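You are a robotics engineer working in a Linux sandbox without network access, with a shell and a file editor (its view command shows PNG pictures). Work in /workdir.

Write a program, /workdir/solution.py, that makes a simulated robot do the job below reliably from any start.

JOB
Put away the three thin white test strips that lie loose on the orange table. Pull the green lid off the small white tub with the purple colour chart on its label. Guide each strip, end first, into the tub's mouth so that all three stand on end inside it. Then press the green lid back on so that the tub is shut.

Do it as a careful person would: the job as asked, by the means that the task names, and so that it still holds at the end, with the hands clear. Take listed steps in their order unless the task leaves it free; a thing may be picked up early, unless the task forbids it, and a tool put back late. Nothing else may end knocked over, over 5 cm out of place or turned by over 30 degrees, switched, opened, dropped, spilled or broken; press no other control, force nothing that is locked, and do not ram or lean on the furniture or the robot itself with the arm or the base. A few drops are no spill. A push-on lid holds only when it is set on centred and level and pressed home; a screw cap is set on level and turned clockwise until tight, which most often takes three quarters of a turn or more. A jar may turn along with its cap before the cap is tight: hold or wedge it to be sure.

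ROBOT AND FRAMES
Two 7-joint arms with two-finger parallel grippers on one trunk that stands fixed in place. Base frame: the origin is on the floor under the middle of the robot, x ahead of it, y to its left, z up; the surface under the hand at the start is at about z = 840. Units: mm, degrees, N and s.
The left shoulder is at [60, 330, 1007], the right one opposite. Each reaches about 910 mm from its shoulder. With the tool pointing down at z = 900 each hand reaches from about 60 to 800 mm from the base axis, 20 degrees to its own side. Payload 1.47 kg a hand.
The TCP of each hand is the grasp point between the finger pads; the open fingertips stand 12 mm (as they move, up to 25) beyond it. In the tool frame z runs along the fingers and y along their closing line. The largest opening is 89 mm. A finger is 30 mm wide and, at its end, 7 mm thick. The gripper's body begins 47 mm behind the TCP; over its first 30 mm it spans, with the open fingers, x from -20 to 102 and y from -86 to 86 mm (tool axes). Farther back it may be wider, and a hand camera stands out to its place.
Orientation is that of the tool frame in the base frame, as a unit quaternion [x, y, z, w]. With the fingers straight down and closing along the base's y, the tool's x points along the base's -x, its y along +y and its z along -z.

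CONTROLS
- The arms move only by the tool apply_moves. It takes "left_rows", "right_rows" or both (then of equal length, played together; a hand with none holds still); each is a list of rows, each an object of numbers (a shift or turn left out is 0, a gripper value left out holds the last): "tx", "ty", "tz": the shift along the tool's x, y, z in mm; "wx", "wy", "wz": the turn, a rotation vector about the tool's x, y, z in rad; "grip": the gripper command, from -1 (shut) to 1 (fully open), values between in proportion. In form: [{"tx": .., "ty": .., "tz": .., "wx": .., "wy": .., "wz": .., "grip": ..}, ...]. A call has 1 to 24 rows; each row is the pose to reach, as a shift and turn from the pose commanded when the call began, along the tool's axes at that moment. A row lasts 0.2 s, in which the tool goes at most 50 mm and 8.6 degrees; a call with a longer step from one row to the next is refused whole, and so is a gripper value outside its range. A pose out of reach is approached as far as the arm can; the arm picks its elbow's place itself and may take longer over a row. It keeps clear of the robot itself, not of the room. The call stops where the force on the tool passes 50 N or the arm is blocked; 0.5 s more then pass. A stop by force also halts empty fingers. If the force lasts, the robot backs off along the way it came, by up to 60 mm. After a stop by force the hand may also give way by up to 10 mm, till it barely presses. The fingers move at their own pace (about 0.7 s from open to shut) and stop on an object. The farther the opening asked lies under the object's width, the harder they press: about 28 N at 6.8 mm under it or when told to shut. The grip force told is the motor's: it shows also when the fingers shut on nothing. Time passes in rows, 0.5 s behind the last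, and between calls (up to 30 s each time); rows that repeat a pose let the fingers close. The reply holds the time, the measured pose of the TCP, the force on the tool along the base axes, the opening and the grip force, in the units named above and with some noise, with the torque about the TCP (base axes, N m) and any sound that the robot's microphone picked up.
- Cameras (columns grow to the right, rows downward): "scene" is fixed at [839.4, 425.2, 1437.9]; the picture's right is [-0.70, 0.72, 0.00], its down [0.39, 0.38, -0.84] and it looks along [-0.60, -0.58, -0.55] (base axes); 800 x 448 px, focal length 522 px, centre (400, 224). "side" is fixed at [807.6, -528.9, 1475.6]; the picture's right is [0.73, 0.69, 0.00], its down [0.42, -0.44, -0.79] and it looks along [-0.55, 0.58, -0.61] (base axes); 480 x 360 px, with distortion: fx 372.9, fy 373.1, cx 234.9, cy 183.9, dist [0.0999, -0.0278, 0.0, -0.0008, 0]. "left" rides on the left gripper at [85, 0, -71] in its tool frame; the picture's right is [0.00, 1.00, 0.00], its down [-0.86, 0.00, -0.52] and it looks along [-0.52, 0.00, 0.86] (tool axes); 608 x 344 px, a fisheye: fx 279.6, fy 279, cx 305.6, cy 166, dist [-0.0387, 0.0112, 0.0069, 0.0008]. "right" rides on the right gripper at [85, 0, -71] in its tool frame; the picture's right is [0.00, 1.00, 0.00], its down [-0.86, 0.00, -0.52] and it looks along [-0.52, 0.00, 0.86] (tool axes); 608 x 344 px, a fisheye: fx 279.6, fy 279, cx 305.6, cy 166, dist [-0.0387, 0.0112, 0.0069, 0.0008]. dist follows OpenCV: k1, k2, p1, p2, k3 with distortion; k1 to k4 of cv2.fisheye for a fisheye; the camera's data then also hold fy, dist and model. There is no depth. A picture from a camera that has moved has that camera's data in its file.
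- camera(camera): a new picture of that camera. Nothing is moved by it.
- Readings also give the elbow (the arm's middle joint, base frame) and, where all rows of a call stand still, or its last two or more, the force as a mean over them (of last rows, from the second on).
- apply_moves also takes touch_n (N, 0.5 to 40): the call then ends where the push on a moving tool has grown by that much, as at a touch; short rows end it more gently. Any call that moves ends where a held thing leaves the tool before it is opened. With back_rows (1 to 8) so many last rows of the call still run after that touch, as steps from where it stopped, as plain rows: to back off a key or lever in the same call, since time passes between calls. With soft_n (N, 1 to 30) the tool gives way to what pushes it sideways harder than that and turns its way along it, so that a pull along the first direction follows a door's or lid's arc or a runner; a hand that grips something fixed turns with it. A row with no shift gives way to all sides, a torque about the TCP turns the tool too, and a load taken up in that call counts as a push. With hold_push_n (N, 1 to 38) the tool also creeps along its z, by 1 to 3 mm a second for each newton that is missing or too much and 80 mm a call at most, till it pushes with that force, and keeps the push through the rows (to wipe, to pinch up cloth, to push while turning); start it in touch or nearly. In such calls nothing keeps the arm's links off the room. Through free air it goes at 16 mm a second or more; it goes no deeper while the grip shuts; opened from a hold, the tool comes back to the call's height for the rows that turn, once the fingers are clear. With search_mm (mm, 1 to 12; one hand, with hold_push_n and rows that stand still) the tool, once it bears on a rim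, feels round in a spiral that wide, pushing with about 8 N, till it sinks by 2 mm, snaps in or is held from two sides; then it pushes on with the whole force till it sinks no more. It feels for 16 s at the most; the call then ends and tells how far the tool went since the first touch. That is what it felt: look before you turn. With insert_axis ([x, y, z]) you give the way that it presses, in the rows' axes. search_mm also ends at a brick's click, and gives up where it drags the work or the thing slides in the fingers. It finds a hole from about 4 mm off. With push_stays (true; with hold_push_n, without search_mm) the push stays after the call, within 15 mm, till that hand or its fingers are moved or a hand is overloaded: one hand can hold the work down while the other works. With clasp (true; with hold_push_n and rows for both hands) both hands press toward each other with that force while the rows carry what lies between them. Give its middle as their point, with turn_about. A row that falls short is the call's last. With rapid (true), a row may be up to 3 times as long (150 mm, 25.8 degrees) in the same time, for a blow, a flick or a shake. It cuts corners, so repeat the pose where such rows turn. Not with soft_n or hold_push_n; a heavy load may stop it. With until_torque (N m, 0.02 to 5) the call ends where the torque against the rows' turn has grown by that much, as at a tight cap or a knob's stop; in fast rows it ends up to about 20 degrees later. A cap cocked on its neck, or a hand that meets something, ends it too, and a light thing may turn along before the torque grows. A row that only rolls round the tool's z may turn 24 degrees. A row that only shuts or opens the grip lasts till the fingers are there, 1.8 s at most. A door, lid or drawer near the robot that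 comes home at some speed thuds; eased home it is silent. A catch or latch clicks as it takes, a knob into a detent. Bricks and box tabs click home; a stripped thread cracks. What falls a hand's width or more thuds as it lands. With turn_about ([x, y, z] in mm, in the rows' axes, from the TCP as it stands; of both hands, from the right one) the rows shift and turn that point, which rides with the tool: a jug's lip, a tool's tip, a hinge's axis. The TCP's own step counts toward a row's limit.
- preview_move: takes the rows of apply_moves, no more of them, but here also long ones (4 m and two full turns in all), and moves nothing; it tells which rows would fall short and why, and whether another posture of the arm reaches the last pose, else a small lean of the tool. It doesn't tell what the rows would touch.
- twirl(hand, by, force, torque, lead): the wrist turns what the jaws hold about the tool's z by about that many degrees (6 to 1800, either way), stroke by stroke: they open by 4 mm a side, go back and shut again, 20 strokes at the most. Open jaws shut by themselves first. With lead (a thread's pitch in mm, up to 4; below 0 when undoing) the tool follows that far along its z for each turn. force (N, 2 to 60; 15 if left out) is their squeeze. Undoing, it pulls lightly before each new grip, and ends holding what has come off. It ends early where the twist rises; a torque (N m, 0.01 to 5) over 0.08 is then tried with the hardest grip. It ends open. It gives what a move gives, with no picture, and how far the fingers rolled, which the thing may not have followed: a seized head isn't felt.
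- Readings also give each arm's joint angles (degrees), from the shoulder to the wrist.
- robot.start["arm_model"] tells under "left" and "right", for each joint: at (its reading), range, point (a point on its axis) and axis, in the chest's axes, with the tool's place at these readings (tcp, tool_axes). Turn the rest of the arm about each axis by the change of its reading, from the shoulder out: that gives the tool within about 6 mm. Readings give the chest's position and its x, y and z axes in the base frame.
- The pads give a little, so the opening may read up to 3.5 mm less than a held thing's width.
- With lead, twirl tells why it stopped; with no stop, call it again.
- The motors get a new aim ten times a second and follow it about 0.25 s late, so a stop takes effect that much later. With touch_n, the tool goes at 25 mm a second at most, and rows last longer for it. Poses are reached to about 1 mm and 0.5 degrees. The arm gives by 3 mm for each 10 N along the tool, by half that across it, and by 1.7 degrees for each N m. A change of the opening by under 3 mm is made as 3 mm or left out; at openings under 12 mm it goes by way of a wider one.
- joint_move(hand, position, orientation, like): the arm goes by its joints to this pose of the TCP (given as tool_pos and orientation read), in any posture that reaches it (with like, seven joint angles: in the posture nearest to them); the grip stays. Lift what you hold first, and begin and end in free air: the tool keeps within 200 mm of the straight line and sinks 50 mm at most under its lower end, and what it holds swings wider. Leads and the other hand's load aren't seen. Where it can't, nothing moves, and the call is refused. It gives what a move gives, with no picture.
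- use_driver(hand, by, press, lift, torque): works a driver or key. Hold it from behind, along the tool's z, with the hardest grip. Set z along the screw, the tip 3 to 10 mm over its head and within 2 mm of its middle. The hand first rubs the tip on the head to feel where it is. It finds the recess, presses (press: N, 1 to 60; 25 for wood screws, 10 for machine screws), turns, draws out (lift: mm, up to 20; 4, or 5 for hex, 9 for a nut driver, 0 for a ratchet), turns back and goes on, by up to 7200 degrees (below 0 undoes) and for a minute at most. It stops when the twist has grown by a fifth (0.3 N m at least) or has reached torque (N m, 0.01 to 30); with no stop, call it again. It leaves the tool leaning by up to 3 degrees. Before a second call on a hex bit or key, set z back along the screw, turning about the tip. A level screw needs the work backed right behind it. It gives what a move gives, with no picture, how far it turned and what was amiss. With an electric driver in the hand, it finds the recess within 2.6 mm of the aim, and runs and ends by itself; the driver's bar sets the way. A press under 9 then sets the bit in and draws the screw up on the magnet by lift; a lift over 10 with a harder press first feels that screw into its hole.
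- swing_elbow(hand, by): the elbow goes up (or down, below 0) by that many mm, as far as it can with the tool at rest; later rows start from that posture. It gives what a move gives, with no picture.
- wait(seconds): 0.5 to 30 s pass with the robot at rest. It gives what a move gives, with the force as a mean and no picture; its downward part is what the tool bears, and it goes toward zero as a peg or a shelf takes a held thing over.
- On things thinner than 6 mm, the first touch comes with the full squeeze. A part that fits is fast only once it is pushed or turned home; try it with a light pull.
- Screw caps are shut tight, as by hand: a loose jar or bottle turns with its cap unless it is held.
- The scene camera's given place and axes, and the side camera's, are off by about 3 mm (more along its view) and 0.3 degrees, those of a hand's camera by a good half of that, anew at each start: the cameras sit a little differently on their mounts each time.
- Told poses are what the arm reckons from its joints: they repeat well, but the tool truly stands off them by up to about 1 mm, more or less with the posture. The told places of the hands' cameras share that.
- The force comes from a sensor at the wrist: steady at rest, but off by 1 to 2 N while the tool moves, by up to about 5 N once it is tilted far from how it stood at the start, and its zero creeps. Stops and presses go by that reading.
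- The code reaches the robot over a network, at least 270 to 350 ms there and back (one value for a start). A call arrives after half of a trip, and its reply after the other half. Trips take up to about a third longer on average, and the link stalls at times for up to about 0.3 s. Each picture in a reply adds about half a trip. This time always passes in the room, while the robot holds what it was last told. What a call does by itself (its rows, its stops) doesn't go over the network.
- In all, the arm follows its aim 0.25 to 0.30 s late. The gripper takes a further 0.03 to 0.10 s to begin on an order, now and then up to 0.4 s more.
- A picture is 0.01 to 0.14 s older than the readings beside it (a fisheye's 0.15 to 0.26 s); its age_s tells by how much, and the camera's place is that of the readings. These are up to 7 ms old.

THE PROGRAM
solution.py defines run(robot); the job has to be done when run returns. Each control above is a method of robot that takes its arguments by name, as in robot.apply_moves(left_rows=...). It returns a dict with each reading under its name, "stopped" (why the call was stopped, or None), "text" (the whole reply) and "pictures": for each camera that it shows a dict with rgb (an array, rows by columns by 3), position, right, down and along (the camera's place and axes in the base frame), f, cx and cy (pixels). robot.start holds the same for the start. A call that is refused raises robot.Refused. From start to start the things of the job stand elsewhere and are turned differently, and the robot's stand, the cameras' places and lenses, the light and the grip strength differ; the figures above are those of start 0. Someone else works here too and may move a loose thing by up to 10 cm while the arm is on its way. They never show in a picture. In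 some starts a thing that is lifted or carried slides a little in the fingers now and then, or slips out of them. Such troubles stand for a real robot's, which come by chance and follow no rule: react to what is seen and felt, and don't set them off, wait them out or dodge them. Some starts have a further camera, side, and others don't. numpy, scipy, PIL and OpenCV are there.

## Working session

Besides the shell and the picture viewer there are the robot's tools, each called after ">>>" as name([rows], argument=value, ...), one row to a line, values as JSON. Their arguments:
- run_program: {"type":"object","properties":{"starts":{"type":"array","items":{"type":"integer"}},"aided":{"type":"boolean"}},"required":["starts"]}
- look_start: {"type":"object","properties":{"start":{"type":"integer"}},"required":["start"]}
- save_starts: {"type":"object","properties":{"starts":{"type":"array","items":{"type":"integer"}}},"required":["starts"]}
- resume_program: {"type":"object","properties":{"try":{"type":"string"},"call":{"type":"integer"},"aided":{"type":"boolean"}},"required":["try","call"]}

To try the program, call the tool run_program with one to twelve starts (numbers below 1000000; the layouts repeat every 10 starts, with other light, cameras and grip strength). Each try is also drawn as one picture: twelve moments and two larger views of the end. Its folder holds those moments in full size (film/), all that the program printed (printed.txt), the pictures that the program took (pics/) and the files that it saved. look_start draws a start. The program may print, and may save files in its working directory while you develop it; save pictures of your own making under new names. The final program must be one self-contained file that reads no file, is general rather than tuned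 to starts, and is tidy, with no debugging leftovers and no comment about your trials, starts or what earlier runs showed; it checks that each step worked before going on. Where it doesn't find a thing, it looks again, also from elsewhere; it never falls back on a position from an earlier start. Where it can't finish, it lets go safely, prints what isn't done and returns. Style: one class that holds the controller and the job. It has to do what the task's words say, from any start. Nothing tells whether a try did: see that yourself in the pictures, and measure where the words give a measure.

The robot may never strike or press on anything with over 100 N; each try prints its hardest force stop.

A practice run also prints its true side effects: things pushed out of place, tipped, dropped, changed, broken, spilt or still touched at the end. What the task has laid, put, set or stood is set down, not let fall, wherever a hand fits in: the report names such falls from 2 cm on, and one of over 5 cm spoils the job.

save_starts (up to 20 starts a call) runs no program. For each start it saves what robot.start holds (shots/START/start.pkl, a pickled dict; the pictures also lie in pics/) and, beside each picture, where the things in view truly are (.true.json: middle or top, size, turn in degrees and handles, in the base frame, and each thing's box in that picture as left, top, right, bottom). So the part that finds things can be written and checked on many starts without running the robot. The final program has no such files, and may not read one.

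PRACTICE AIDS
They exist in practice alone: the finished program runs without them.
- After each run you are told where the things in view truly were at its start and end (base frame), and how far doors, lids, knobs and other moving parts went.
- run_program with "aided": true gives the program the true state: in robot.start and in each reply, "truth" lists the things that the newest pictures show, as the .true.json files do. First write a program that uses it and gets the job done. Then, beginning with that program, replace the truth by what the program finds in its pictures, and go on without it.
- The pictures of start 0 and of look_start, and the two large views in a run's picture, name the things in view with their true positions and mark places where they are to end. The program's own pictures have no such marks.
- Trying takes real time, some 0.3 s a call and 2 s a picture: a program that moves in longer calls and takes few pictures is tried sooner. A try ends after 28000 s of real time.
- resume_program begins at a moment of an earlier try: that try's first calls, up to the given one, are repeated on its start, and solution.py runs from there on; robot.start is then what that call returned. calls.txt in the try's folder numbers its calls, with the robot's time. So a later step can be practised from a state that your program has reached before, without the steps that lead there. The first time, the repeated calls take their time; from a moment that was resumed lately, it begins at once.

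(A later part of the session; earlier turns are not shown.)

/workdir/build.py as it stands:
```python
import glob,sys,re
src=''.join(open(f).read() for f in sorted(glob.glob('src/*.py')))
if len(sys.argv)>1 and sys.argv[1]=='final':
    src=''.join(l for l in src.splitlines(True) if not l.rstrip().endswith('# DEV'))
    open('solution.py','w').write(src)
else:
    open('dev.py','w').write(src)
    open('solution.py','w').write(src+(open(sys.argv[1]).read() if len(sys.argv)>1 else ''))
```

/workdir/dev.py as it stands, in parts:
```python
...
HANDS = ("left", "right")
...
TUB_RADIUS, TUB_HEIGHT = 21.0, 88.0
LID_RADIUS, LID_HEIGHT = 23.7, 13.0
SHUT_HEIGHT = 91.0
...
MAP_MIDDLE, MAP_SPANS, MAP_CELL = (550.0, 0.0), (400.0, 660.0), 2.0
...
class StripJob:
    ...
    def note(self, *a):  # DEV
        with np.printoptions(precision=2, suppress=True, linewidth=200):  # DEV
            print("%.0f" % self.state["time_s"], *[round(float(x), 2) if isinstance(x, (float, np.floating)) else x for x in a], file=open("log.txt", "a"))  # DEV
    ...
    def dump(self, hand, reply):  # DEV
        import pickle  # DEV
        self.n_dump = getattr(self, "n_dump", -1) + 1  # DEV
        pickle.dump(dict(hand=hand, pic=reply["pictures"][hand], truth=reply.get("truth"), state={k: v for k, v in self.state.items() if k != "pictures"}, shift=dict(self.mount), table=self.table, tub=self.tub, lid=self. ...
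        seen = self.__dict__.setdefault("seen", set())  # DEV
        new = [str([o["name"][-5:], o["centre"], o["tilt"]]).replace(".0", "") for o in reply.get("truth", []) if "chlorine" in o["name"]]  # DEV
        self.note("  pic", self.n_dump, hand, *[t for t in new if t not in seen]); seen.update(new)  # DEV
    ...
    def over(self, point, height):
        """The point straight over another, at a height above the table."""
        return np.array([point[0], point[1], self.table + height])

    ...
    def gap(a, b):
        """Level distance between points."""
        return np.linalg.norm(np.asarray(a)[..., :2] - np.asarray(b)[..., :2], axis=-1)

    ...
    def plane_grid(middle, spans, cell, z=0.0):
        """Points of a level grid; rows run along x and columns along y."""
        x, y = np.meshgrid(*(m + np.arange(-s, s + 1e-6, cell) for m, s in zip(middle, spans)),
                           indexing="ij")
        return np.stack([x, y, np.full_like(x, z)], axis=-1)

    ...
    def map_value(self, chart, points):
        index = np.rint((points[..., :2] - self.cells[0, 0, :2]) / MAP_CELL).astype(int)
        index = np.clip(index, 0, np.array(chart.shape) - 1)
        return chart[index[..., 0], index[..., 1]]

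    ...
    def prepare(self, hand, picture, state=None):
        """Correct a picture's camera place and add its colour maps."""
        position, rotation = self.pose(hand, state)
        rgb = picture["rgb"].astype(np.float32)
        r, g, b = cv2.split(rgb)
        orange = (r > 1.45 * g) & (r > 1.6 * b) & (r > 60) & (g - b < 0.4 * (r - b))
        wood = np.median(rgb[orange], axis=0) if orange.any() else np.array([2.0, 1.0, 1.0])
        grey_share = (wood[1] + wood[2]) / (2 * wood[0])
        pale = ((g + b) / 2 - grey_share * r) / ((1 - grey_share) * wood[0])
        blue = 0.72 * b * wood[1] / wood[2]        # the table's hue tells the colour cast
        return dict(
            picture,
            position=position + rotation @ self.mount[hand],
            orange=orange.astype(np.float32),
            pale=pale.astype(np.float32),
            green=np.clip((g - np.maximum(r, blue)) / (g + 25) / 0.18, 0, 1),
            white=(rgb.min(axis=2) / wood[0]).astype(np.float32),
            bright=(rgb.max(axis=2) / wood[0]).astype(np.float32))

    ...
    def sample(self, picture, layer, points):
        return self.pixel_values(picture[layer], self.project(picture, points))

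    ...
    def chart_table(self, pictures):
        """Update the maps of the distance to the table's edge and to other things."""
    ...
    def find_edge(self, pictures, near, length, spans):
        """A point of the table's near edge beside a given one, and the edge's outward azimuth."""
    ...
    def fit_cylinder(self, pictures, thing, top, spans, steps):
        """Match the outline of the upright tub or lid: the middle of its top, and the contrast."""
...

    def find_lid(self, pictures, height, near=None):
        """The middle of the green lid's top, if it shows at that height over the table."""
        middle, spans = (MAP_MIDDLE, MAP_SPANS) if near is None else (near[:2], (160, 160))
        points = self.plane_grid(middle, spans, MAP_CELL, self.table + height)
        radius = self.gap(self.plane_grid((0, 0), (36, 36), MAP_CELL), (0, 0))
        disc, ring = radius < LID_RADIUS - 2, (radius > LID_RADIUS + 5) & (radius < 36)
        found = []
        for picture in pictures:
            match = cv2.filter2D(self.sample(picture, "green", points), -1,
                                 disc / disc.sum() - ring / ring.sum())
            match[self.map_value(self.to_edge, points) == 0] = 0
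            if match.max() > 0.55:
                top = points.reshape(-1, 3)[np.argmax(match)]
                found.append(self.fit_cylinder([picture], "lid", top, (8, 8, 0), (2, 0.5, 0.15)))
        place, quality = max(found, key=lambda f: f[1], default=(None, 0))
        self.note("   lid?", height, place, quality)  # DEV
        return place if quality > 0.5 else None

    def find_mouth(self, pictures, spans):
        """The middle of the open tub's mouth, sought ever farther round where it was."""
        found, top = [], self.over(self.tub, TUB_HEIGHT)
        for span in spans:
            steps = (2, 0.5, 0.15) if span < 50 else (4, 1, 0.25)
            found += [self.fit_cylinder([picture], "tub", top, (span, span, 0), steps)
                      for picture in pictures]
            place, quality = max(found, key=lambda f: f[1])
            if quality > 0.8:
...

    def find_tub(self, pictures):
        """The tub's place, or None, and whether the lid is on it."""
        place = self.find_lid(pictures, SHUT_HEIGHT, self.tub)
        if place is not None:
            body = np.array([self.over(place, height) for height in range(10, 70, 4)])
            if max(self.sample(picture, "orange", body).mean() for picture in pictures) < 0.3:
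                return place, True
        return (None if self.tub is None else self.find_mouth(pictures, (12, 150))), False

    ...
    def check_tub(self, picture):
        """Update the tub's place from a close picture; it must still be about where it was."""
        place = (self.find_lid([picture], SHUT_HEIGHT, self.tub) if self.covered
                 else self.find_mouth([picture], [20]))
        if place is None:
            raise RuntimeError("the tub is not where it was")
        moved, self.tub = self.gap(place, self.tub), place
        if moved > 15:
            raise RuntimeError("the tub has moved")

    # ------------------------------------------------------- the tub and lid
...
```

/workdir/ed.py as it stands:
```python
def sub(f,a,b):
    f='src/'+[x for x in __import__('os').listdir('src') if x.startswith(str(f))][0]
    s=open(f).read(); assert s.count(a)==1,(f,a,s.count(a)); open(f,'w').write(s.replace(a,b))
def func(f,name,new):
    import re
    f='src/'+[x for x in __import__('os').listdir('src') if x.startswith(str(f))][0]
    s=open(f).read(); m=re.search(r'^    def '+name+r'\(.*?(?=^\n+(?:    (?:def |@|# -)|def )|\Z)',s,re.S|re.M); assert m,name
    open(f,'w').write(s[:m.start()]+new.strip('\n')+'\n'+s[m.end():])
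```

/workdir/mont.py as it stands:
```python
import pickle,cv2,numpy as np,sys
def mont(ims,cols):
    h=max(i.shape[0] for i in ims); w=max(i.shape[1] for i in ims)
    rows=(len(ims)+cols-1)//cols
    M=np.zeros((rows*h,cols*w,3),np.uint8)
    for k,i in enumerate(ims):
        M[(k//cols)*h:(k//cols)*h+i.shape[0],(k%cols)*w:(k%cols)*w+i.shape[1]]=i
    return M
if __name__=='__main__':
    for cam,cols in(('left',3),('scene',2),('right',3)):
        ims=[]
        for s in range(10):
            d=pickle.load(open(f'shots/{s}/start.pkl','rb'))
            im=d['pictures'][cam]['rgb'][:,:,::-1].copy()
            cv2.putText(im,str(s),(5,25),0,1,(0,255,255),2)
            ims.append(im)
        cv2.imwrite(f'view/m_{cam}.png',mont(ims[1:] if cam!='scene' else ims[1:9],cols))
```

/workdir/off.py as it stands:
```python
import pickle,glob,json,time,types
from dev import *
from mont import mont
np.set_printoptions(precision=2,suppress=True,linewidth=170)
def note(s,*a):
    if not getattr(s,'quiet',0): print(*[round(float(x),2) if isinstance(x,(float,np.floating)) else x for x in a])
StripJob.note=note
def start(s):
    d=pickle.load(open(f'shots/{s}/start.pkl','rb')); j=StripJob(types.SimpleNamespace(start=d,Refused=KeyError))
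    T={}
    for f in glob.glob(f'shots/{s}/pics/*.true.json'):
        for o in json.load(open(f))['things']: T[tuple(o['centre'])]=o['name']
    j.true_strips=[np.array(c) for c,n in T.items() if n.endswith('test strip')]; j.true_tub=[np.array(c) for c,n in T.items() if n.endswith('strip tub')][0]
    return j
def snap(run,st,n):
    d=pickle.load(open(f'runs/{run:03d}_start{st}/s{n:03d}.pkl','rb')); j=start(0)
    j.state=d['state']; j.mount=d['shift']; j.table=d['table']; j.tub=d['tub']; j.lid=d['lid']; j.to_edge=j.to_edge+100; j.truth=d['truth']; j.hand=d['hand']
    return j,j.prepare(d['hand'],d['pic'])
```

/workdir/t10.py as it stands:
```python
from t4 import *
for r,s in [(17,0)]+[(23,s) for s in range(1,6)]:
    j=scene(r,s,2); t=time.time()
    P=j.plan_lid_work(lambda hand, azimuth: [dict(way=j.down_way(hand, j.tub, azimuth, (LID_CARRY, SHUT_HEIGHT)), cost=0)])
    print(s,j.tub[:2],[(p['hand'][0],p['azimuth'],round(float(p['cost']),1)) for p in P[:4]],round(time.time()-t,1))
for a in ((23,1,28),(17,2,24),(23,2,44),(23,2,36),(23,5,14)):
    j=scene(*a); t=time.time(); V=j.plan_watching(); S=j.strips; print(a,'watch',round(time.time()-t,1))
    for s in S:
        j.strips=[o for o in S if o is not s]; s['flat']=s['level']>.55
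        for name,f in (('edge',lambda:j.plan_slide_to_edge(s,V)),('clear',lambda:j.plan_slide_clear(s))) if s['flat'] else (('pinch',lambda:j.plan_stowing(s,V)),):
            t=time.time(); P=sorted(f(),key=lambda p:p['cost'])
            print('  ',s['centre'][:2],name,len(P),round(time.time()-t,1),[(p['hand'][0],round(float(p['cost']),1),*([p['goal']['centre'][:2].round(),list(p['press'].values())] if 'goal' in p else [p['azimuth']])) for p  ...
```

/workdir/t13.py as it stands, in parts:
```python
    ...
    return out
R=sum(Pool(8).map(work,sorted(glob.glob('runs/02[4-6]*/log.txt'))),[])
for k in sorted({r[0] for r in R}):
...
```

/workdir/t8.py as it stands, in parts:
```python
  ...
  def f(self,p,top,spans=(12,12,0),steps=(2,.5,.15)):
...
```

View /workdir/view/a.png

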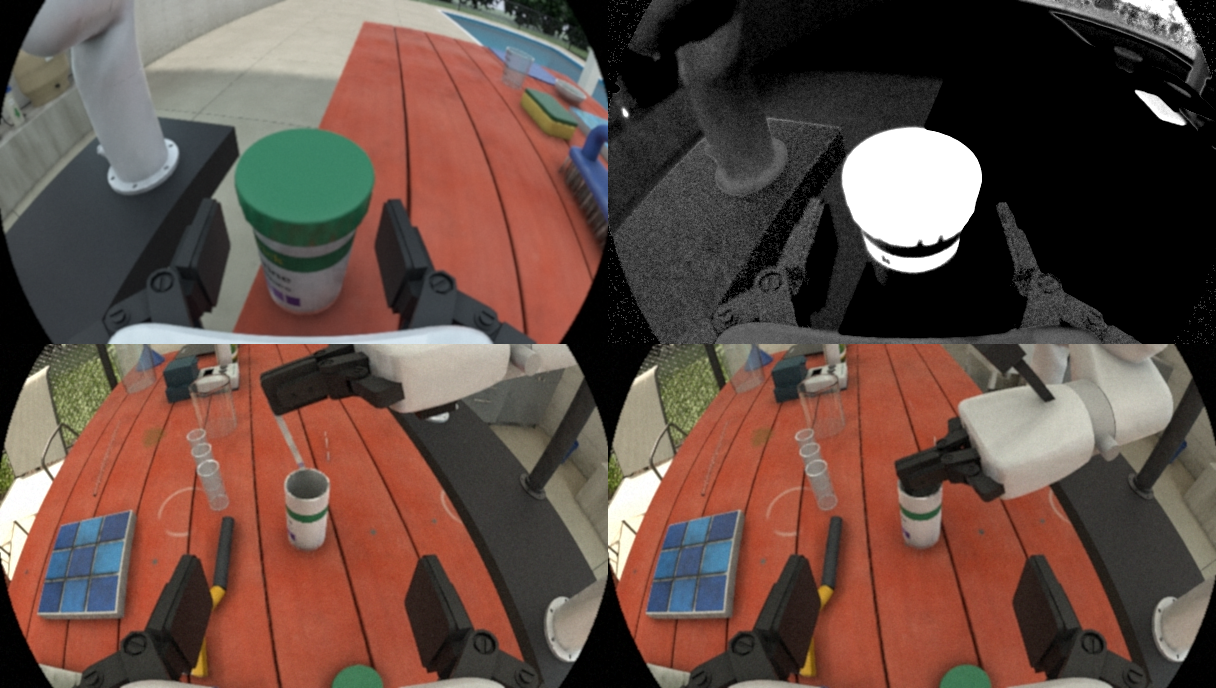

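```bash
cd /workdir && cat > e.py <<'E'
from ed import *
sub('60','''            if match.max() > 0.55:
                top = points.reshape(-1, 3)[np.argmax(match)]
                found.append(self.fit_cylinder([picture], "lid", top, (8, 8, 0), (2, 0.5, 0.15)))
''','''            spots, count = ndimage.label(match > 0.55)
            found += [self.fit_cylinder([picture], "lid", points[peak], (8, 8, 0), (2, 0.5, 0.15))
                      for peak in (ndimage.maximum_position(match, spots, k + 1) for k in range(count))]
''')
sub('50','np.clip((g - np.maximum(r, blue)) / (g + 25) / 0.18, 0, 1)','np.clip(((g - np.maximum(r, blue)) / (g + 25) - 0.03) / 0.15, 0, 1)')
E
python3 e.py; python3 build.py; sed -i "s#runs/02\[4-6\]\*/log.txt#runs/0[23][04568]*/log.txt#; s#sorted(glob.glob('runs/0\[23\]\[04568\]\*/log.txt'))#[f for f in sorted(glob.glob('runs/0[23]*/log.txt')) if f[5:8] in '024 025 026 028 030']#" t13.py; OMP_NUM_THREADS=1 python3 t13.py | cut -c1-170; cat t4.py; wc -l t[5-9].py t10.py; cat t9.py
```

```text
FALSE-get 45 q [-0.56 -0.54 -0.39 -0.24] err [0. 0. 0.] [(28, 31, 20), (26, 21, 20), (24, 9, 20)] (28, 31, 20)
FALSE-hold 36 q [-0.67 -0.48 -0.35 -0.24] err [0. 0. 0.] [(26, 20, 50), (30, 48, 43), (30, 41, 40)] (26, 20, 50)
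held 162 q [0.07 0.19 0.35 0.46] err [0.5  1.36 2.74] [(26, 25, 27), (24, 1, 32), (26, 21, 20)] (26, 28, 18)
heldend 162 q [-16.1  -11.13  -6.27  -3.  ] err [0.31 0.79 1.31] [(28, 25, 29), (28, 30, 14), (26, 18, 20)] (24, 1, 42)
heldx 162 q [-44.7  -43.27 -42.28 -41.04] err [-41.04 -39.52 -36.06] [(28, 39, 26), (30, 43, 38), (30, 40, 20)] (25, 15, 30)
lidoff-park 125 q [0.18 0.29 0.36 0.76] err [ 3.   11.82 16.02] [(26, 28, 15), (26, 22, 15), (30, 48, 40)] (26, 22, 15)
lidoff-reach 112 q [0.71 0.75 0.85 0.96] err [1.48 2.51 3.97] [(24, 2, 55), (24, 4, 34), (26, 25, 51)] (26, 25, 51)
lidon-hold 181 q [0.27 0.58 0.71 0.83] err [1.86 4.97 7.25] [(28, 33, 64), (28, 33, 68), (30, 41, 7)] (28, 31, 6)
lidon-park 68 q [0.31 0.39 0.58 0.75] err [ 3.25  6.67 11.06] [(30, 45, 45), (30, 48, 50), (24, 2, 60)] (24, 2, 60)
lidon-reach 57 q [0.63 0.83 0.85 0.88] err [0.82 1.4  2.52] [(28, 33, 70), (26, 20, 19), (24, 2, 8)] (28, 25, 8)
mouth-get 162 q [0.69 0.73 0.86 0.96] err [1.2  2.49 4.11] [(26, 25, 27), (24, 1, 32), (26, 21, 20)] (30, 27, 14)
mouth-hold 170 q [0.5  0.59 0.69 0.83] err [1.56 2.96 5.61] [(28, 25, 34), (26, 25, 44), (26, 25, 48)] (30, 41, 40)
from off import *
def scene(run,st,n,covered=False):
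    j0=start(st%20); j0.chart_table([j0.prepare(h,j0.state['pictures'][h]) for h in HANDS])
    j,p=snap(run,st,n); _,q=snap(run,st,n+1); j.bare=j0.bare; j.quiet=1
    j.chart_table([snap(run,st,k)[1] for k in (2,3)]+[p,q]); j.tub,j.covered=j.find_tub([p,q]); j.lid=None if j.covered else j.find_lid([p,q],13); j.chart_table([])
    j.strips=j.find_strips([p,q]); j.quiet=0; return j
def mapim(j):
    im=np.zeros(j.bare.shape+(3,),np.uint8); im[j.to_edge>0]=(60,90,200); im[j.to_clutter<0]//=2; im[j.raw_clutter]=255
    return cv2.resize(im[::-1,::-1],None,fx=.6,fy=.6,interpolation=cv2.INTER_AREA)
if __name__=='__main__':
    cv2.imwrite('view/a.png',mont([mapim(scene(r,s,2)) for r,s in [(17,0)]+[(23,s) for s in range(1,6)]],3))
  25 t5.py
  27 t6.py
  26 t7.py
  34 t8.py
   8 t9.py
  12 t10.py
 132 total
from t8 import *
f=mk(1,.4)
for i,j,p,t in cases():
    d=np.linalg.norm(p['position']-t)
    if d>300: continue
    q,c=f(j,p,t+[3,-4,0]); q2,c2=f(j,p,t+[53,-64,0],(150,150,0),(4,1,.25)); q3,c3=f(j,p,t+[30,-25,0])
    u=j.heading(j.azimuth(t-p['position'])); e=q-t
    if j.gap(q,t)>2.4 or j.gap(q2,t)>5 or c3>.5 or c<.6 or (d<200 and i[0]==23): print(i,j.hand[0],round(d),np.array([e@u,np.cross(u,e)[2],c]),'wide %.0f %.2f off %.2f'%(j.gap(q2,t),c2,c3))
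```

```bash
cd /workdir && cat runs/028*/log.txt runs/030*/log.txt | grep "held?" | awk '{print $4}' | sort -n | sed -n '1,5p;68,80p' | paste -sd' '; cat > t15.py <<'E'
from off import *
import re
from multiprocessing import Pool
def work(f):
    run,st=map(int,re.findall(r'\d+',f)); out=[]; L=open(f).read().split('\n'); tub=lid=None; purpose=''
    J,p0=snap(run,st,0); p1=snap(run,st,1)[1]; J.quiet=1; j0=start(st%20); P=[j0.prepare(h,j0.robot.start['pictures'][h]) for h in HANDS]+[p0,p1]
    J.edge,J.outward=J.find_edge(P,J.over((350,0),0),900,(200,200)); J.chart_table(P)
    for i,l in enumerate(L):
        if ' begin ' in l: purpose=l.split()[2]
        if ' pic ' not in l: continue
        n=int(l.split()[2])
        for m in re.findall(r"\['(p tub|b lid)', (\[.*?\]), (\d+)",l):
            if m[0]=='b lid': lid=np.array(eval(m[1]))
            else: tub=np.array(eval(m[1]))
        if purpose=='park' and 'lid? 91' in L[i+1]:
            j,q=snap(run,st,n); p=snap(run,st,n-1)[1]; J.tub=j.tub
            for h in (91,13):
                rec=[]; f0=J.fit_cylinder
                J.fit_cylinder=lambda *a: rec.append(f0(*a)) or rec[-1]
                J.find_lid([p,q],h,J.tub if h==91 else None); del J.fit_cylinder
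                on=abs(lid[2]+7-840-h)<10
                tr=[c for pl,c in rec if on and J.gap(pl,lid)<15]; fa=[c for pl,c in rec if not(on and J.gap(pl,lid)<25)]
                if on: out.append((f'true{h}',max(tr,default=0),run,st,n))
                out.append((f'false{h}',-max(fa,default=0),run,st,n))
    return out
R=sum(Pool(2).map(work,[f for f in sorted(glob.glob('runs/0[23]*/log.txt')) if f[5:8] in '024 025 026 028 030']),[])
for k in sorted({r[0] for r in R}):
    A=sorted(r[1:] for r in R if r[0]==k); a=np.array(A)
    print(k,len(A),'q',np.percentile(a[:,0],[0,1,2,10,50]),[x[1:] for x in A[:6]])
E
time OMP_NUM_THREADS=1 python3 t15.py
```

```text
-0.8 0.0 0.4 0.4 0.4 7.9 9.4 9.4 11.2 14.2 16.1
false13 409 q [-0.85 -0.84 -0.83 -0.71 -0.47] [(25, 13, 3), (24, 6, 3), (24, 6, 39), (30, 41, 48), (25, 11, 3), (25, 13, 39)]
false91 409 q [-0.88 -0.68 -0.64 -0.55 -0.34] [(28, 32, 39), (25, 13, 3), (24, 9, 3), (28, 33, 3), (30, 49, 3), (30, 46, 43)]
true13 293 q [0.57 0.58 0.58 0.7  0.77] [(25, 18, 140), (25, 18, 36), (25, 18, 11), (25, 18, 24), (25, 18, 97), (25, 18, 124)]
true91 113 q [0.58 0.59 0.6  0.65 0.75] [(26, 24, 39), (30, 49, 3), (30, 49, 50), (30, 41, 3), (30, 41, 48), (28, 39, 3)]
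real	1m1.403s
user	1m53.046s
sys	0m5.860s
```

```bash
cd /workdir && cat > e.py <<'E'
from ed import *
func('60','find_lid','''    def find_lid(self, pictures, height, near=None):
        """The middle of the green lid's top, if it shows at that height over the table.

        Where there are several pictures, two of them have to agree on the place.
        """
        middle, spans = (MAP_MIDDLE, MAP_SPANS) if near is None else (near[:2], (160, 160))
        points = self.plane_grid(middle, spans, MAP_CELL, self.table + height)
        patch = self.plane_grid((0, 0), (36, 36), MAP_CELL)
        radius = self.gap(patch, (0, 0))
        disc, ring = radius < LID_RADIUS - 2, (radius > LID_RADIUS + 5) & (radius < 36)
        found = []
        for picture in pictures:
            match = cv2.filter2D(self.sample(picture, "green", points), -1,
                                 disc / disc.sum() - ring / ring.sum())
            spots, count = ndimage.label((match > 0.55) & (self.map_value(self.to_edge, points) > 0))
            for label in range(1, count + 1):
                guess = points[ndimage.maximum_position(match, spots, label)]
                place, quality = self.fit_cylinder([picture], "lid", guess, (8, 8, 0), (2, 0.5, 0.15))
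                agreeing = sum(self.sample(p, "green", place + patch[disc]).mean() > 0.6 for p in pictures)
                if agreeing >= min(2, len(pictures)):
                    found.append((place, quality))
        self.found = found  # DEV
        place, quality = max(found, key=lambda f: f[1], default=(None, 0))
        self.note("   lid?", height, place, quality)  # DEV
        return place if quality > 0.5 else None
''')
func('60','find_tub','''    def find_tub(self, pictures):
        """The tub's place, or None, and whether the lid is on it."""
        place = self.find_lid(pictures, SHUT_HEIGHT, self.tub)
        if place is not None or self.tub is None:
            return place, True
        return self.find_mouth(pictures, (12, 150)), False
''')
sub('70','''        if place is None:
            raise RuntimeError("the tub is not where it was")
        moved, self.tub = self.gap(place, self.tub), place
        if moved > 15:
            raise RuntimeError("the tub has moved")
''','''        if place is None or self.gap(place, self.tub) > 15:
            raise RuntimeError("the tub is not where it was")
        self.tub = place
''')
s=open('t15.py').read()
a=s.index("                rec=[]; f0"); b=s.index("                on=abs")
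open('t15.py','w').write(s[:a]+"                J.find_lid([p,q],h,J.tub if h==91 else None); rec=J.found\n"+s[b:].replace("[x[1:] for x in A[:6]]","(np.abs(a[:,0])>.5).mean(),[x[1:] for x in A[:60:6]]"))
E
python3 e.py; python3 build.py; time OMP_NUM_THREADS=1 python3 t15.py
```

```text
false13 409 q [-0.73 -0.55 -0.55 -0.4   0.  ] 0.10024449877750612 [(26, 20, 22), (30, 44, 29), (26, 26, 29), (26, 26, 11), (30, 46, 15), (28, 34, 23), (25, 16, 11), (26, 21, 29), (26, 20, 3), (30, 45, 3)]
false91 409 q [-0.88  0.    0.    0.    0.  ] 0.004889975550122249 [(28, 32, 39), (24, 1, 19), (24, 1, 55), (24, 2, 34), (24, 4, 11), (24, 5, 11), (24, 6, 3), (24, 7, 3), (24, 7, 43), (24, 8, 31)]
true13 293 q [0.   0.   0.   0.   0.77] 0.8327645051194539 [(24, 7, 11), (25, 11, 27), (26, 22, 21), (26, 25, 15), (26, 28, 11), (28, 25, 11), (28, 32, 29), (30, 48, 40), (28, 25, 26), (25, 18, 124)]
true91 113 q [0.   0.   0.   0.   0.74] 0.8230088495575221 [(25, 11, 3), (26, 28, 3), (30, 44, 39), (30, 44, 3), (28, 39, 3), (24, 6, 39), (24, 9, 39), (25, 14, 3), (28, 34, 39), (26, 21, 3)]
real	1m2.271s
user	1m52.830s
sys	0m5.805s
```

```bash
cd /workdir && cat > e.py <<'E'
from ed import *
func('60','find_lid','''    def find_lid(self, pictures, height, near=None, least=0.6):
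        """The middle of the green lid's top, if it shows at that height over the table."""
        middle, spans = (MAP_MIDDLE, MAP_SPANS) if near is None else (near[:2], (60, 60))
        points = self.plane_grid(middle, spans, MAP_CELL, self.table + height)
        radius = self.gap(self.plane_grid((0, 0), (36, 36), MAP_CELL), (0, 0))
        disc, ring = radius < LID_RADIUS - 2, (radius > LID_RADIUS + 5) & (radius < 36)
        found = []
        self.found = []  # DEV
        for picture in pictures:
            match = cv2.filter2D(self.sample(picture, "green", points), -1,
                                 disc / disc.sum() - ring / ring.sum())
            spots, count = ndimage.label((match > 0.55) & (self.map_value(self.to_edge, points) > 0))
            for label in range(1, count + 1):
                guess = points[ndimage.maximum_position(match, spots, label)]
                place, quality = self.fit_cylinder([picture], "lid", guess, (8, 8, 0), (2, 0.5, 0.15))
                body = self.fit_cylinder([picture], "tub", self.over(place, TUB_HEIGHT), (6, 6, 0), [2])[1]
                line = np.array([self.over(place, h) for h in range(10, 60, 4)])
                grey = (self.sample(picture, "white", line) > 0.6 * self.sample(picture, "bright", line)).mean()
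                self.found.append((place, quality, body, grey))  # DEV
                found.append((place, quality))
        place, quality = max(found, key=lambda f: f[1], default=(None, 0))
        self.note("   lid?", height, place, quality)  # DEV
        return place if quality > least else None
''')
s=open('t15.py').read()
a=s.index("                J.find_lid"); b=s.index("    return out")
s=s[:a]+'''                J.find_lid([p,q],h); on=abs(lid[2]+7-840-h)<10
                tr=[r for r in J.found if on and J.gap(r[0],lid)<15]; fa=[r for r in J.found if not(on and J.gap(r[0],lid)<25)]
                if on: out.append((f'true{h}',)+max(tr,key=lambda r:r[1],default=(0,0,0,0))[1:]+(run,st,n))
                out+=[(f'false{h}',)+r[1:]+(run,st,n) for r in fa if r[1]>.55]
'''+s[b:s.index("for k in sorted")]+'''pickle.dump(R,open('R.pkl','wb'))
for k in sorted({r[0] for r in R}):
    a=np.array([r[1:] for r in R if r[0]==k]); print(k,len(a)); print(np.percentile(a[:,:3],[0,2,10,50,90,98,100],axis=0).T)
    if k[0]=='f': print(a[np.argsort(-a[:,0])[:5]])
'''
open('t15.py','w').write(s)
E
python3 e.py; python3 build.py; time OMP_NUM_THREADS=1 python3 t15.py
```

```text
false13 206
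[[0.55 0.55 0.56 0.6  0.78 0.84 0.85]
 [0.12 0.12 0.14 0.19 0.25 0.33 0.57]
 [0.   0.08 0.08 0.15 0.54 0.68 0.85]]
[[ 0.85  0.14  0.23 25.   13.    3.  ]
 [ 0.85  0.15  0.23 24.    6.    3.  ]
 [ 0.84  0.16  0.38 24.    6.   39.  ]
 [ 0.84  0.14  0.38 30.   41.   48.  ]
 [ 0.84  0.14  0.38 25.   11.    3.  ]]
false91 501
[[0.55 0.55 0.55 0.57 0.65 0.7  0.88]
 [0.26 0.28 0.3  0.35 0.4  0.42 1.  ]
 [0.   0.   0.   0.08 0.77 0.85 1.  ]]
[[ 0.88  1.    1.   28.   32.   39.  ]
 [ 0.72  0.32  0.77 25.   13.   29.  ]
 [ 0.72  0.31  0.77 25.   13.   11.  ]
 [ 0.71  0.34  0.77 30.   49.   28.  ]
 [ 0.71  0.35  0.77 30.   49.   40.  ]]
true13 293
[[0.57 0.58 0.7  0.77 0.82 0.88 0.92]
 [0.17 0.17 0.32 0.37 0.4  0.43 0.59]
 [0.08 0.08 0.08 0.08 0.15 0.15 0.23]]
true91 113
[[0.59 0.6  0.65 0.75 0.93 0.97 0.97]
 [0.92 0.92 0.95 0.99 1.   1.   1.  ]
 [0.85 0.85 0.85 0.92 1.   1.   1.  ]]
real	1m27.681s
user	2m41.911s
sys	0m7.026s
```

```bash
cd /workdir && wc -l src/*.py && cat src/00_head.py src/10_init.py src/20_geom.py src/60_find.py
```

```text
   52 src/00_head.py
   37 src/10_init.py
   64 src/20_geom.py
  162 src/30_plan.py
  137 src/40_motion.py
   87 src/50_vision.py
  220 src/60_find.py
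  237 src/70_job.py
  287 src/80_strips.py
   74 src/90_run.py
 1357 total
"""Put three loose test strips into their tub and shut it again.

One hand holds the tub from the side while the other pulls the lid off and lays
it down. Each strip is pinched at one end from above, swung upright and lowered
into the tub while the other hand's camera watches. The lid is then set back on
the held tub and pressed home. Lengths are in mm, forces in N, and a pose is a
(position, rotation matrix) pair in the base frame.
"""
import itertools

import cv2
import numpy as np
from scipy import ndimage
from scipy.spatial.distance import cdist
from scipy.spatial.transform import Rotation

HANDS = ("left", "right")
OTHER = {"left": "right", "right": "left"}
SIDE = {"left": 1, "right": -1}
UP = np.array([0.0, 0.0, 1.0])

TABLE_Z = 840.0
STRIP_LENGTH, STRIP_WIDTH, STRIP_COUNT = 75.0, 5.0, 3
TUB_RADIUS, TUB_HEIGHT = 21.0, 88.0
LID_RADIUS, LID_HEIGHT = 23.7, 13.0
SHUT_HEIGHT = 91.0

SHOULDER_RADIUS = 110.0    # room that the hands leave round the shoulders' columns
ARM_GIVE = 0.9             # the most that an arm gives for each N that it presses
FULL_OPENING = 89.0
FINGER_TIP = 25.0          # how far the shut fingers reach beyond the TCP
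FINGER_HALF = 15.0         # half the width of a finger
CAMERA_PLACE, CAMERA_TILT = np.array([85.0, 0.0, -71.0]), 31.0
BITE = 10.0                # length of strip between the pads
STRIP_TIP = np.array([BITE - STRIP_LENGTH - FINGER_HALF, 0.0, FINGER_TIP - 4])
OVERHANG = 24.0            # length of a flat strip that is slid over the table's edge
SLIDE_LOOK = 80.0          # fingertips over a strip that is looked at between slides
SLIDE_TURN = 0.4           # degrees that a strip follows a turn, for each mm that it is slid
WIDE = 70.0                # opening that passes the tub or the lid
LID_GRIP = 10.5            # TCP over the top of a held lid
LID_CARRY = 135.0          # TCP over the table while the lid is carried
TRAVEL_HEIGHT = 220.0      # TCP over the table, for moves by the joints

MOST_STEPS = 26

MAP_MIDDLE, MAP_SPANS, MAP_CELL = (550.0, 0.0), (400.0, 660.0), 2.0
LOW_CLUTTER, TALL_CLUTTER = 100.0, 280.0   # likely and possible heights of other things


class StripJob:
    """The controller of the two arms, and the job."""

    def __init__(self, robot):
        self.robot = robot
        self.state = robot.start
        self.troubles = RuntimeError, robot.Refused
        self.arms = {hand: self.read_arm_model(hand) for hand in HANDS}
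        self.commanded = {hand: self.pose(hand) for hand in HANDS}
        self.mount = {hand: CAMERA_PLACE for hand in HANDS}
        self.parked = {hand: False for hand in HANDS}
        self.way_back = {hand: [] for hand in HANDS}   # to where a load is set down
        self.way_out = {hand: [] for hand in HANDS}    # from there into free air
        self.begun, self.failed = [], []               # the plans of this step, and of failed ones
        self.heard = ""

        self.table = TABLE_Z
        self.cells = self.plane_grid(MAP_MIDDLE, MAP_SPANS, MAP_CELL)
        self.bare = np.zeros(self.cells.shape[:2], bool)
        self.to_edge = self.to_clutter = np.zeros(self.bare.shape)
        self.edge, self.outward = None, 180.0          # a point of the near edge, its normal
        self.tub = None
        self.lid = None                                # its place while it lies on the table
        self.covered = self.shut = True
        self.strips = []
        self.dismissed = []                            # places where no strip could be had
        self.inside = 0

    def note(self, *a):  # DEV
        with np.printoptions(precision=2, suppress=True, linewidth=200):  # DEV
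            print("%.0f" % self.state["time_s"], *[round(float(x), 2) if isinstance(x, (float, np.floating)) else x for x in a], file=open("log.txt", "a"))  # DEV
    # DEV
    def dump(self, hand, reply):  # DEV
        import pickle  # DEV
        self.n_dump = getattr(self, "n_dump", -1) + 1  # DEV
        pickle.dump(dict(hand=hand, pic=reply["pictures"][hand], truth=reply.get("truth"), state={k: v for k, v in self.state.items() if k != "pictures"}, shift=dict(self.mount), table=self.table, tub=self.tub, lid=self.lid), open("s%03d.pkl" % self.n_dump, "wb"))  # DEV
        seen = self.__dict__.setdefault("seen", set())  # DEV
        new = [str([o["name"][-5:], o["centre"], o["tilt"]]).replace(".0", "") for o in reply.get("truth", []) if "chlorine" in o["name"]]  # DEV
        self.note("  pic", self.n_dump, hand, *[t for t in new if t not in seen]); seen.update(new)  # DEV
    # DEV
    # -------------------------------------------------------------- geometry

    @staticmethod
    def heading(azimuth):
        """The level unit vector at an azimuth in degrees."""
        a = np.radians(azimuth)
        return np.stack([np.cos(a), np.sin(a), 0 * a], axis=-1)

    @staticmethod
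    def azimuth(vector):
        return np.degrees(np.arctan2(vector[..., 1], vector[..., 0]))

    @classmethod
    def aim(cls, azimuth, dip=90.0):
        """Fingers along an azimuth with the camera on top, then dipped."""
        d = np.radians(dip)
        z = cls.heading(azimuth) * np.cos(d) - UP * np.sin(d)
        y = cls.heading(azimuth - 90)
        return np.column_stack([np.cross(y, z), y, z])

    @staticmethod
    def lattice(spans, step):
        """All shifts within +-spans on a regular grid, as rows."""
        axes = [np.arange(-round(s / step), round(s / step) + 1) * step for s in spans]
        return np.stack(np.meshgrid(*axes), axis=-1).reshape(-1, len(spans))

    def over(self, point, height):
        """The point straight over another, at a height above the table."""
        return np.array([point[0], point[1], self.table + height])

    @staticmethod
    def gap(a, b):
        """Level distance between points."""
        return np.linalg.norm(np.asarray(a)[..., :2] - np.asarray(b)[..., :2], axis=-1)

    @staticmethod
    def plane_grid(middle, spans, cell, z=0.0):
        """Points of a level grid; rows run along x and columns along y."""
        x, y = np.meshgrid(*(m + np.arange(-s, s + 1e-6, cell) for m, s in zip(middle, spans)),
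                           indexing="ij")
        return np.stack([x, y, np.full_like(x, z)], axis=-1)

    @staticmethod
    def between(first, last, shares):
        """Poses at the given shares of the straight way between two poses."""
        turn = Rotation.from_matrix(first[1].T @ last[1]).as_rotvec()
        return [(first[0] + s * (last[0] - first[0]),
                 first[1] @ Rotation.from_rotvec(s * turn).as_matrix()) for s in shares]

    def subdivide(self, way, step, turn):
        """A way with poses put in, so that none is farther than this from the next."""
        poses = way[:1]
        for first, last in zip(way, way[1:]):
            distance, angle = self.apart(first, last)
            count = int(max(distance / step, angle / turn)) + 1
            poses += self.between(first, last, np.arange(1, count + 1) / count)
        return poses

    @staticmethod
    def apart(first, last):
        """Distance and angle in degrees between two poses."""
        return (np.linalg.norm(last[0] - first[0]),
                np.degrees(Rotation.from_matrix(first[1].T @ last[1]).magnitude()))

    # --------------------------------------------------------------- finding

    def chart_table(self, pictures):
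        """Update the maps of the distance to the table's edge and to other things."""
        for picture in pictures:
            points = self.cells + self.table * UP
            self.bare |= ((self.sample(picture, "orange", points) > 0.5)
                          & (self.sample(picture, "pale", points) < 0.2))
        free = ndimage.binary_closing(self.bare, iterations=3)
        broad = cv2.morphologyEx(free.astype(np.uint8), cv2.MORPH_OPEN, np.ones((31, 31), np.uint8))
        if not broad.any():
            raise RuntimeError("the table is not in sight")
        top = cv2.fillConvexPoly(0 * broad, cv2.convexHull(cv2.findNonZero(broad)), 1) > 0
        # The table's legs show in front of its near edge.
        top &= (self.cells - self.edge) @ self.heading(self.outward) < 0
        if self.tub is not None:
            free |= self.gap(self.cells, self.tub) < 36
        self.to_edge = ndimage.distance_transform_edt(top) * MAP_CELL
        clutter = ndimage.binary_opening((self.to_edge > 10) & ~free, iterations=2)
        front = np.where(clutter.any(axis=0), clutter.argmax(axis=0), len(clutter))
        self.raw_clutter = clutter  # DEV
        # Glass hardly shows, so the gaps in a row of other things count as taken too.
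        taken = np.arange(len(top))[:, None] >= ndimage.grey_opening(front, int(640 / MAP_CELL))
        self.to_clutter = MAP_CELL * (ndimage.distance_transform_edt(~taken)
                                      - ndimage.distance_transform_edt(taken))

    def find_edge(self, pictures, near, length, spans):
        """A point of the table's near edge beside a given one, and the edge's outward azimuth."""
        out, shares = self.heading(self.outward), np.linspace(-0.5, 0.5, 61)
        line = near + length * shares[:, None] * self.heading(self.outward + 90)

        def contrast(shifts, step):
            points = line + (shifts[:, :1] + shifts[:, 1:] * shares)[..., None] * out
            reach = step * np.array([1, 2, 3])[:, None, None, None] * out
            steps = [self.sample(picture, "orange", points - reach)
                     - self.sample(picture, "orange", points + reach) for picture in pictures]
            return np.mean(steps, axis=1).max(axis=0).mean(axis=1)

        shift, _ = self.best_shift(contrast, spans, (6, 2, 0.5))
        self.note("   edge?", near + shift[0] * out, shift, float(contrast(shift[None], 4)[0]))  # DEV
        if contrast(shift[None], 4)[0] < 0.35:
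            raise RuntimeError("the table's edge is out of sight")
        return near + shift[0] * out, self.outward - np.degrees(np.arctan(shift[1] / length))

    def fit_cylinder(self, pictures, thing, top, spans, steps):
        """Match the outline of the upright tub or lid: the middle of its top, and the contrast."""
        radius, height = (LID_RADIUS, LID_HEIGHT) if thing == "lid" else (TUB_RADIUS, TUB_HEIGHT)
        drop = np.r_[np.zeros(24), np.tile(np.linspace(0, height, int(height / 7)), 2),
                     np.full(12, height)]
        far, near = np.linspace(-1, 1, 24), np.linspace(-1, 1, 12)
        sides = np.repeat([-1, 1], int(height / 7))

        def step_up(picture, inner, outer):
            if thing == "lid":
                return self.sample(picture, "green", inner) - self.sample(picture, "green", outer)
            change = np.abs(self.sample(picture, "pale", inner) - self.sample(picture, "pale", outer))
            return (1 - self.sample(picture, "orange", inner)) * np.minimum(1, change / 0.4)

        def contrast(shifts, step):
            total, reach = 0.0, max(1.3, step)
            for picture in pictures:
                centres = (top + shifts)[:, None]
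                distance = np.maximum(self.gap(centres, picture["position"]), radius)
                limb = 90 + np.degrees(np.arcsin(radius / distance))
                turn = np.hstack([far * limb, sides * limb, 180 + near * (180 - limb)])
                out = self.heading(self.azimuth(centres - picture["position"]) + turn)
                edge = centres + radius * out - drop[:, None] * UP
                total = total + step_up(picture, edge - reach * out, edge + reach * out).mean(axis=1)
            return total / len(pictures)

        shift, _ = self.best_shift(contrast, spans, steps)
        return top + shift, float(contrast(shift[None], 3.5)[0])

    def find_lid(self, pictures, height, near=None, least=0.6):
        """The middle of the green lid's top, if it shows at that height over the table."""
        middle, spans = (MAP_MIDDLE, MAP_SPANS) if near is None else (near[:2], (60, 60))
        points = self.plane_grid(middle, spans, MAP_CELL, self.table + height)
        radius = self.gap(self.plane_grid((0, 0), (36, 36), MAP_CELL), (0, 0))
        disc, ring = radius < LID_RADIUS - 2, (radius > LID_RADIUS + 5) & (radius < 36)
        found = []
        self.found = []  # DEV
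        for picture in pictures:
            match = cv2.filter2D(self.sample(picture, "green", points), -1,
                                 disc / disc.sum() - ring / ring.sum())
            spots, count = ndimage.label((match > 0.55) & (self.map_value(self.to_edge, points) > 0))
            for label in range(1, count + 1):
                guess = points[ndimage.maximum_position(match, spots, label)]
                place, quality = self.fit_cylinder([picture], "lid", guess, (8, 8, 0), (2, 0.5, 0.15))
                body = self.fit_cylinder([picture], "tub", self.over(place, TUB_HEIGHT), (6, 6, 0), [2])[1]
                line = np.array([self.over(place, h) for h in range(10, 60, 4)])
                grey = (self.sample(picture, "white", line) > 0.6 * self.sample(picture, "bright", line)).mean()
                self.found.append((place, quality, body, grey))  # DEV
                found.append((place, quality))
        place, quality = max(found, key=lambda f: f[1], default=(None, 0))
        self.note("   lid?", height, place, quality)  # DEV
        return place if quality > least else None

    def find_mouth(self, pictures, spans):
        """The middle of the open tub's mouth, sought ever farther round where it was."""
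        found, top = [], self.over(self.tub, TUB_HEIGHT)
        for span in spans:
            steps = (2, 0.5, 0.15) if span < 50 else (4, 1, 0.25)
            found += [self.fit_cylinder([picture], "tub", top, (span, span, 0), steps)
                      for picture in pictures]
            place, quality = max(found, key=lambda f: f[1])
            if quality > 0.8:
                break
        self.note("   mouth?", span, place, quality)  # DEV
        return place if quality > 0.48 else None

    def find_tub(self, pictures):
        """The tub's place, or None, and whether the lid is on it."""
        place = self.find_lid(pictures, SHUT_HEIGHT, self.tub)
        if place is not None or self.tub is None:
            return place, True
        return self.find_mouth(pictures, (12, 150)), False

    def trace_strip(self, picture, centre, azimuth):
        """Measure a pale line on the table; None unless it is straight and of a strip's size.

        One of its ends may be hidden, or out over the table's edge.
        """
        along, across = np.arange(-70, 70, 0.5), np.arange(-12, 12.1, 0.25)
        core, body = np.abs(across) < 6, np.abs(along) < 31
        for _ in range(3):
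            u, v = self.heading(azimuth), self.heading(azimuth + 90)
            points = centre + along[:, None, None] * u + across[:, None] * v
            pale = ndimage.gaussian_filter(self.sample(picture, "pale", points), (2, 1))
            sides = [np.percentile(pale[:, s * across > 4], 35, axis=1) for s in (1, -1)]
            patch = pale[:, core] - np.maximum(*sides)[:, None]
            profile = patch.max(axis=1)
            level = np.percentile(profile[body], 60)
            if level < 0.08:
                return None
            gain = np.cumsum(np.minimum(profile / level, 1) - 0.5)
            last = np.argmax(gain - np.minimum.accumulate(gain))
            first = np.argmin(gain[:last + 1])
            if last - first < 40 or first < 16 or last > len(along) - 16:
                return None
            weight = np.maximum(patch[first:last] - 0.4 * level, 0) + 1e-9
            line, trust = weight @ across[core] / weight.sum(axis=1), weight.sum(axis=1)
            slope, offset = np.polyfit(along[first:last], line, 1, w=np.sqrt(trust))
            wood = self.sample(picture, "orange", points) * (pale < 0.1 + 0.3 * level)
            free = np.array([wood[beyond, core].mean() > 0.5
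                             for beyond in (slice(first - 16, first - 6), slice(last + 6, last + 16))])
            middles = along[[first, last]] + [STRIP_LENGTH / 2, -STRIP_LENGTH / 2]
            middle = middles[free | ~free.any()].mean()
            centre = centre + middle * u + (offset + slope * middle) * v
            azimuth += np.degrees(np.arctan(slope))
        length = along[last] - along[first]
        bend = np.sqrt(np.average((line - offset - slope * along[first:last]) ** 2, weights=trust))
        section = patch[first:last].mean(axis=0)
        width = 0.25 * np.sum(section > section.max() / 2)
        beside = wood[first:last, np.abs(across) > 8].mean()
        light = self.sample(picture, "bright", points[first:last, np.abs(across) < 0.6]).mean()
        shortest = 40 if free.sum() == 1 and level > 0.45 else 64
        if not (shortest < length < 91 and bend < 0.9 and width < 10.5
                and beside > 0.5 and light > 0.55 and level > 0.2):
            if getattr(self, "verbose", 0): self.note("   no strip", centre, azimuth, level, length, width, beside, light, bend, free)  # DEV
            return None
        return dict(centre=centre, azimuth=azimuth, width=width, level=level, length=length, bend=bend, free=int(free.sum()))  # DEV
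        return dict(centre=centre, azimuth=azimuth, width=width, level=level)

    def find_strips(self, pictures, near=None):
        """The strips that lie on the table, clearest first."""
        middle, spans, cell = ((MAP_MIDDLE, MAP_SPANS, 1.5) if near is None
                               else (near[:2], (150, 150), 0.6))
        points = self.plane_grid(middle, spans, cell, self.table + STRIP_WIDTH / 2)
        size, half = int(15 / cell) | 1, int(11 / cell)
        on_table = ((self.map_value(self.to_edge, points) > 4)
                    & (self.map_value(self.to_clutter, points) > -10))
        found = []
        for picture in pictures:
            pale = cv2.GaussianBlur(self.sample(picture, "pale", points), (0, 0), 1.2 / cell)
            ridge = cv2.morphologyEx(pale, cv2.MORPH_TOPHAT, np.ones((size, size), np.uint8))
            best, direction = np.zeros_like(ridge), np.zeros_like(ridge)
            for azimuth in range(0, 180, 4):
                u = self.heading(azimuth)[:2]
                kernel = np.zeros((2 * half + 1, 2 * half + 1), np.float32)
                taps = np.rint(half + np.arange(-half, half + 1)[:, None] * u).astype(int)
                kernel[taps[:, 0], taps[:, 1]] = 1
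                third = cv2.filter2D(ridge, -1, kernel / kernel.sum())
                jump = np.rint(24 / cell * u).astype(int)
                ahead, behind = (np.minimum(third, np.roll(third, j, (0, 1))) for j in (jump, -jump))
                line = np.minimum(ahead, behind) + 0.25 * np.abs(ahead - behind)
                direction[line > best] = azimuth
                best = np.maximum(best, line)
            best *= on_table & (cv2.blur(self.sample(picture, "orange", points),
                                         (2 * half, 2 * half)) > 0.4)
            for _ in range(12):
                peak = np.unravel_index(np.argmax(best), best.shape)
                if best[peak] < 0.08:
                    break
                found.append(self.trace_strip(picture, points[peak], float(direction[peak])))
                cv2.circle(best, (int(peak[1]), int(peak[0])), int(20 / cell), 0, -1)
        strips = []
        for strip in sorted(filter(None, found), key=lambda s: -s["level"]):
            if all(self.gap(strip["centre"], known["centre"]) > 14 for known in strips):
                strips.append(strip)
        for s in strips: self.note("   strip", s["centre"], *[s[k] for k in ("azimuth", "level", "length", "width", "bend", "free")])  # DEV
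        return strips

    def find_held_strip(self, picture, hand):
        """The free end of the strip in a hand, in its tool frame."""
        position, rotation = self.pose(hand)
        shares = np.linspace(0.25, 0.8, 24)

        def ridge(shifts, _):
            offsets = shifts[:, :1] + (shifts[:, 1:] - shifts[:, :1]) * shares
            line = STRIP_TIP + np.outer(1 - shares, [STRIP_LENGTH - BITE, 0, 0])
            points = line + (offsets + np.array([-5, -1.2, 1.2, 5])[:, None, None])[..., None] * UP
            white, bright = (self.sample(picture, layer, position + points @ rotation.T)
                             for layer in ("white", "bright"))
            steps = np.abs(np.diff(white, axis=0)) + np.abs(np.diff(bright, axis=0))
            grey = (white > 0.6 * bright)[1:3].all(axis=0)
            return (grey * (np.minimum(steps[0], steps[2]) - steps[1])).mean(axis=1)

        (root, end), level = self.best_shift(ridge, (6, 30), (1.5, 0.4))
        self.note("   held?", root, end, level)  # DEV
        return STRIP_TIP + (end if level > 0.1 else 0) * UP
```

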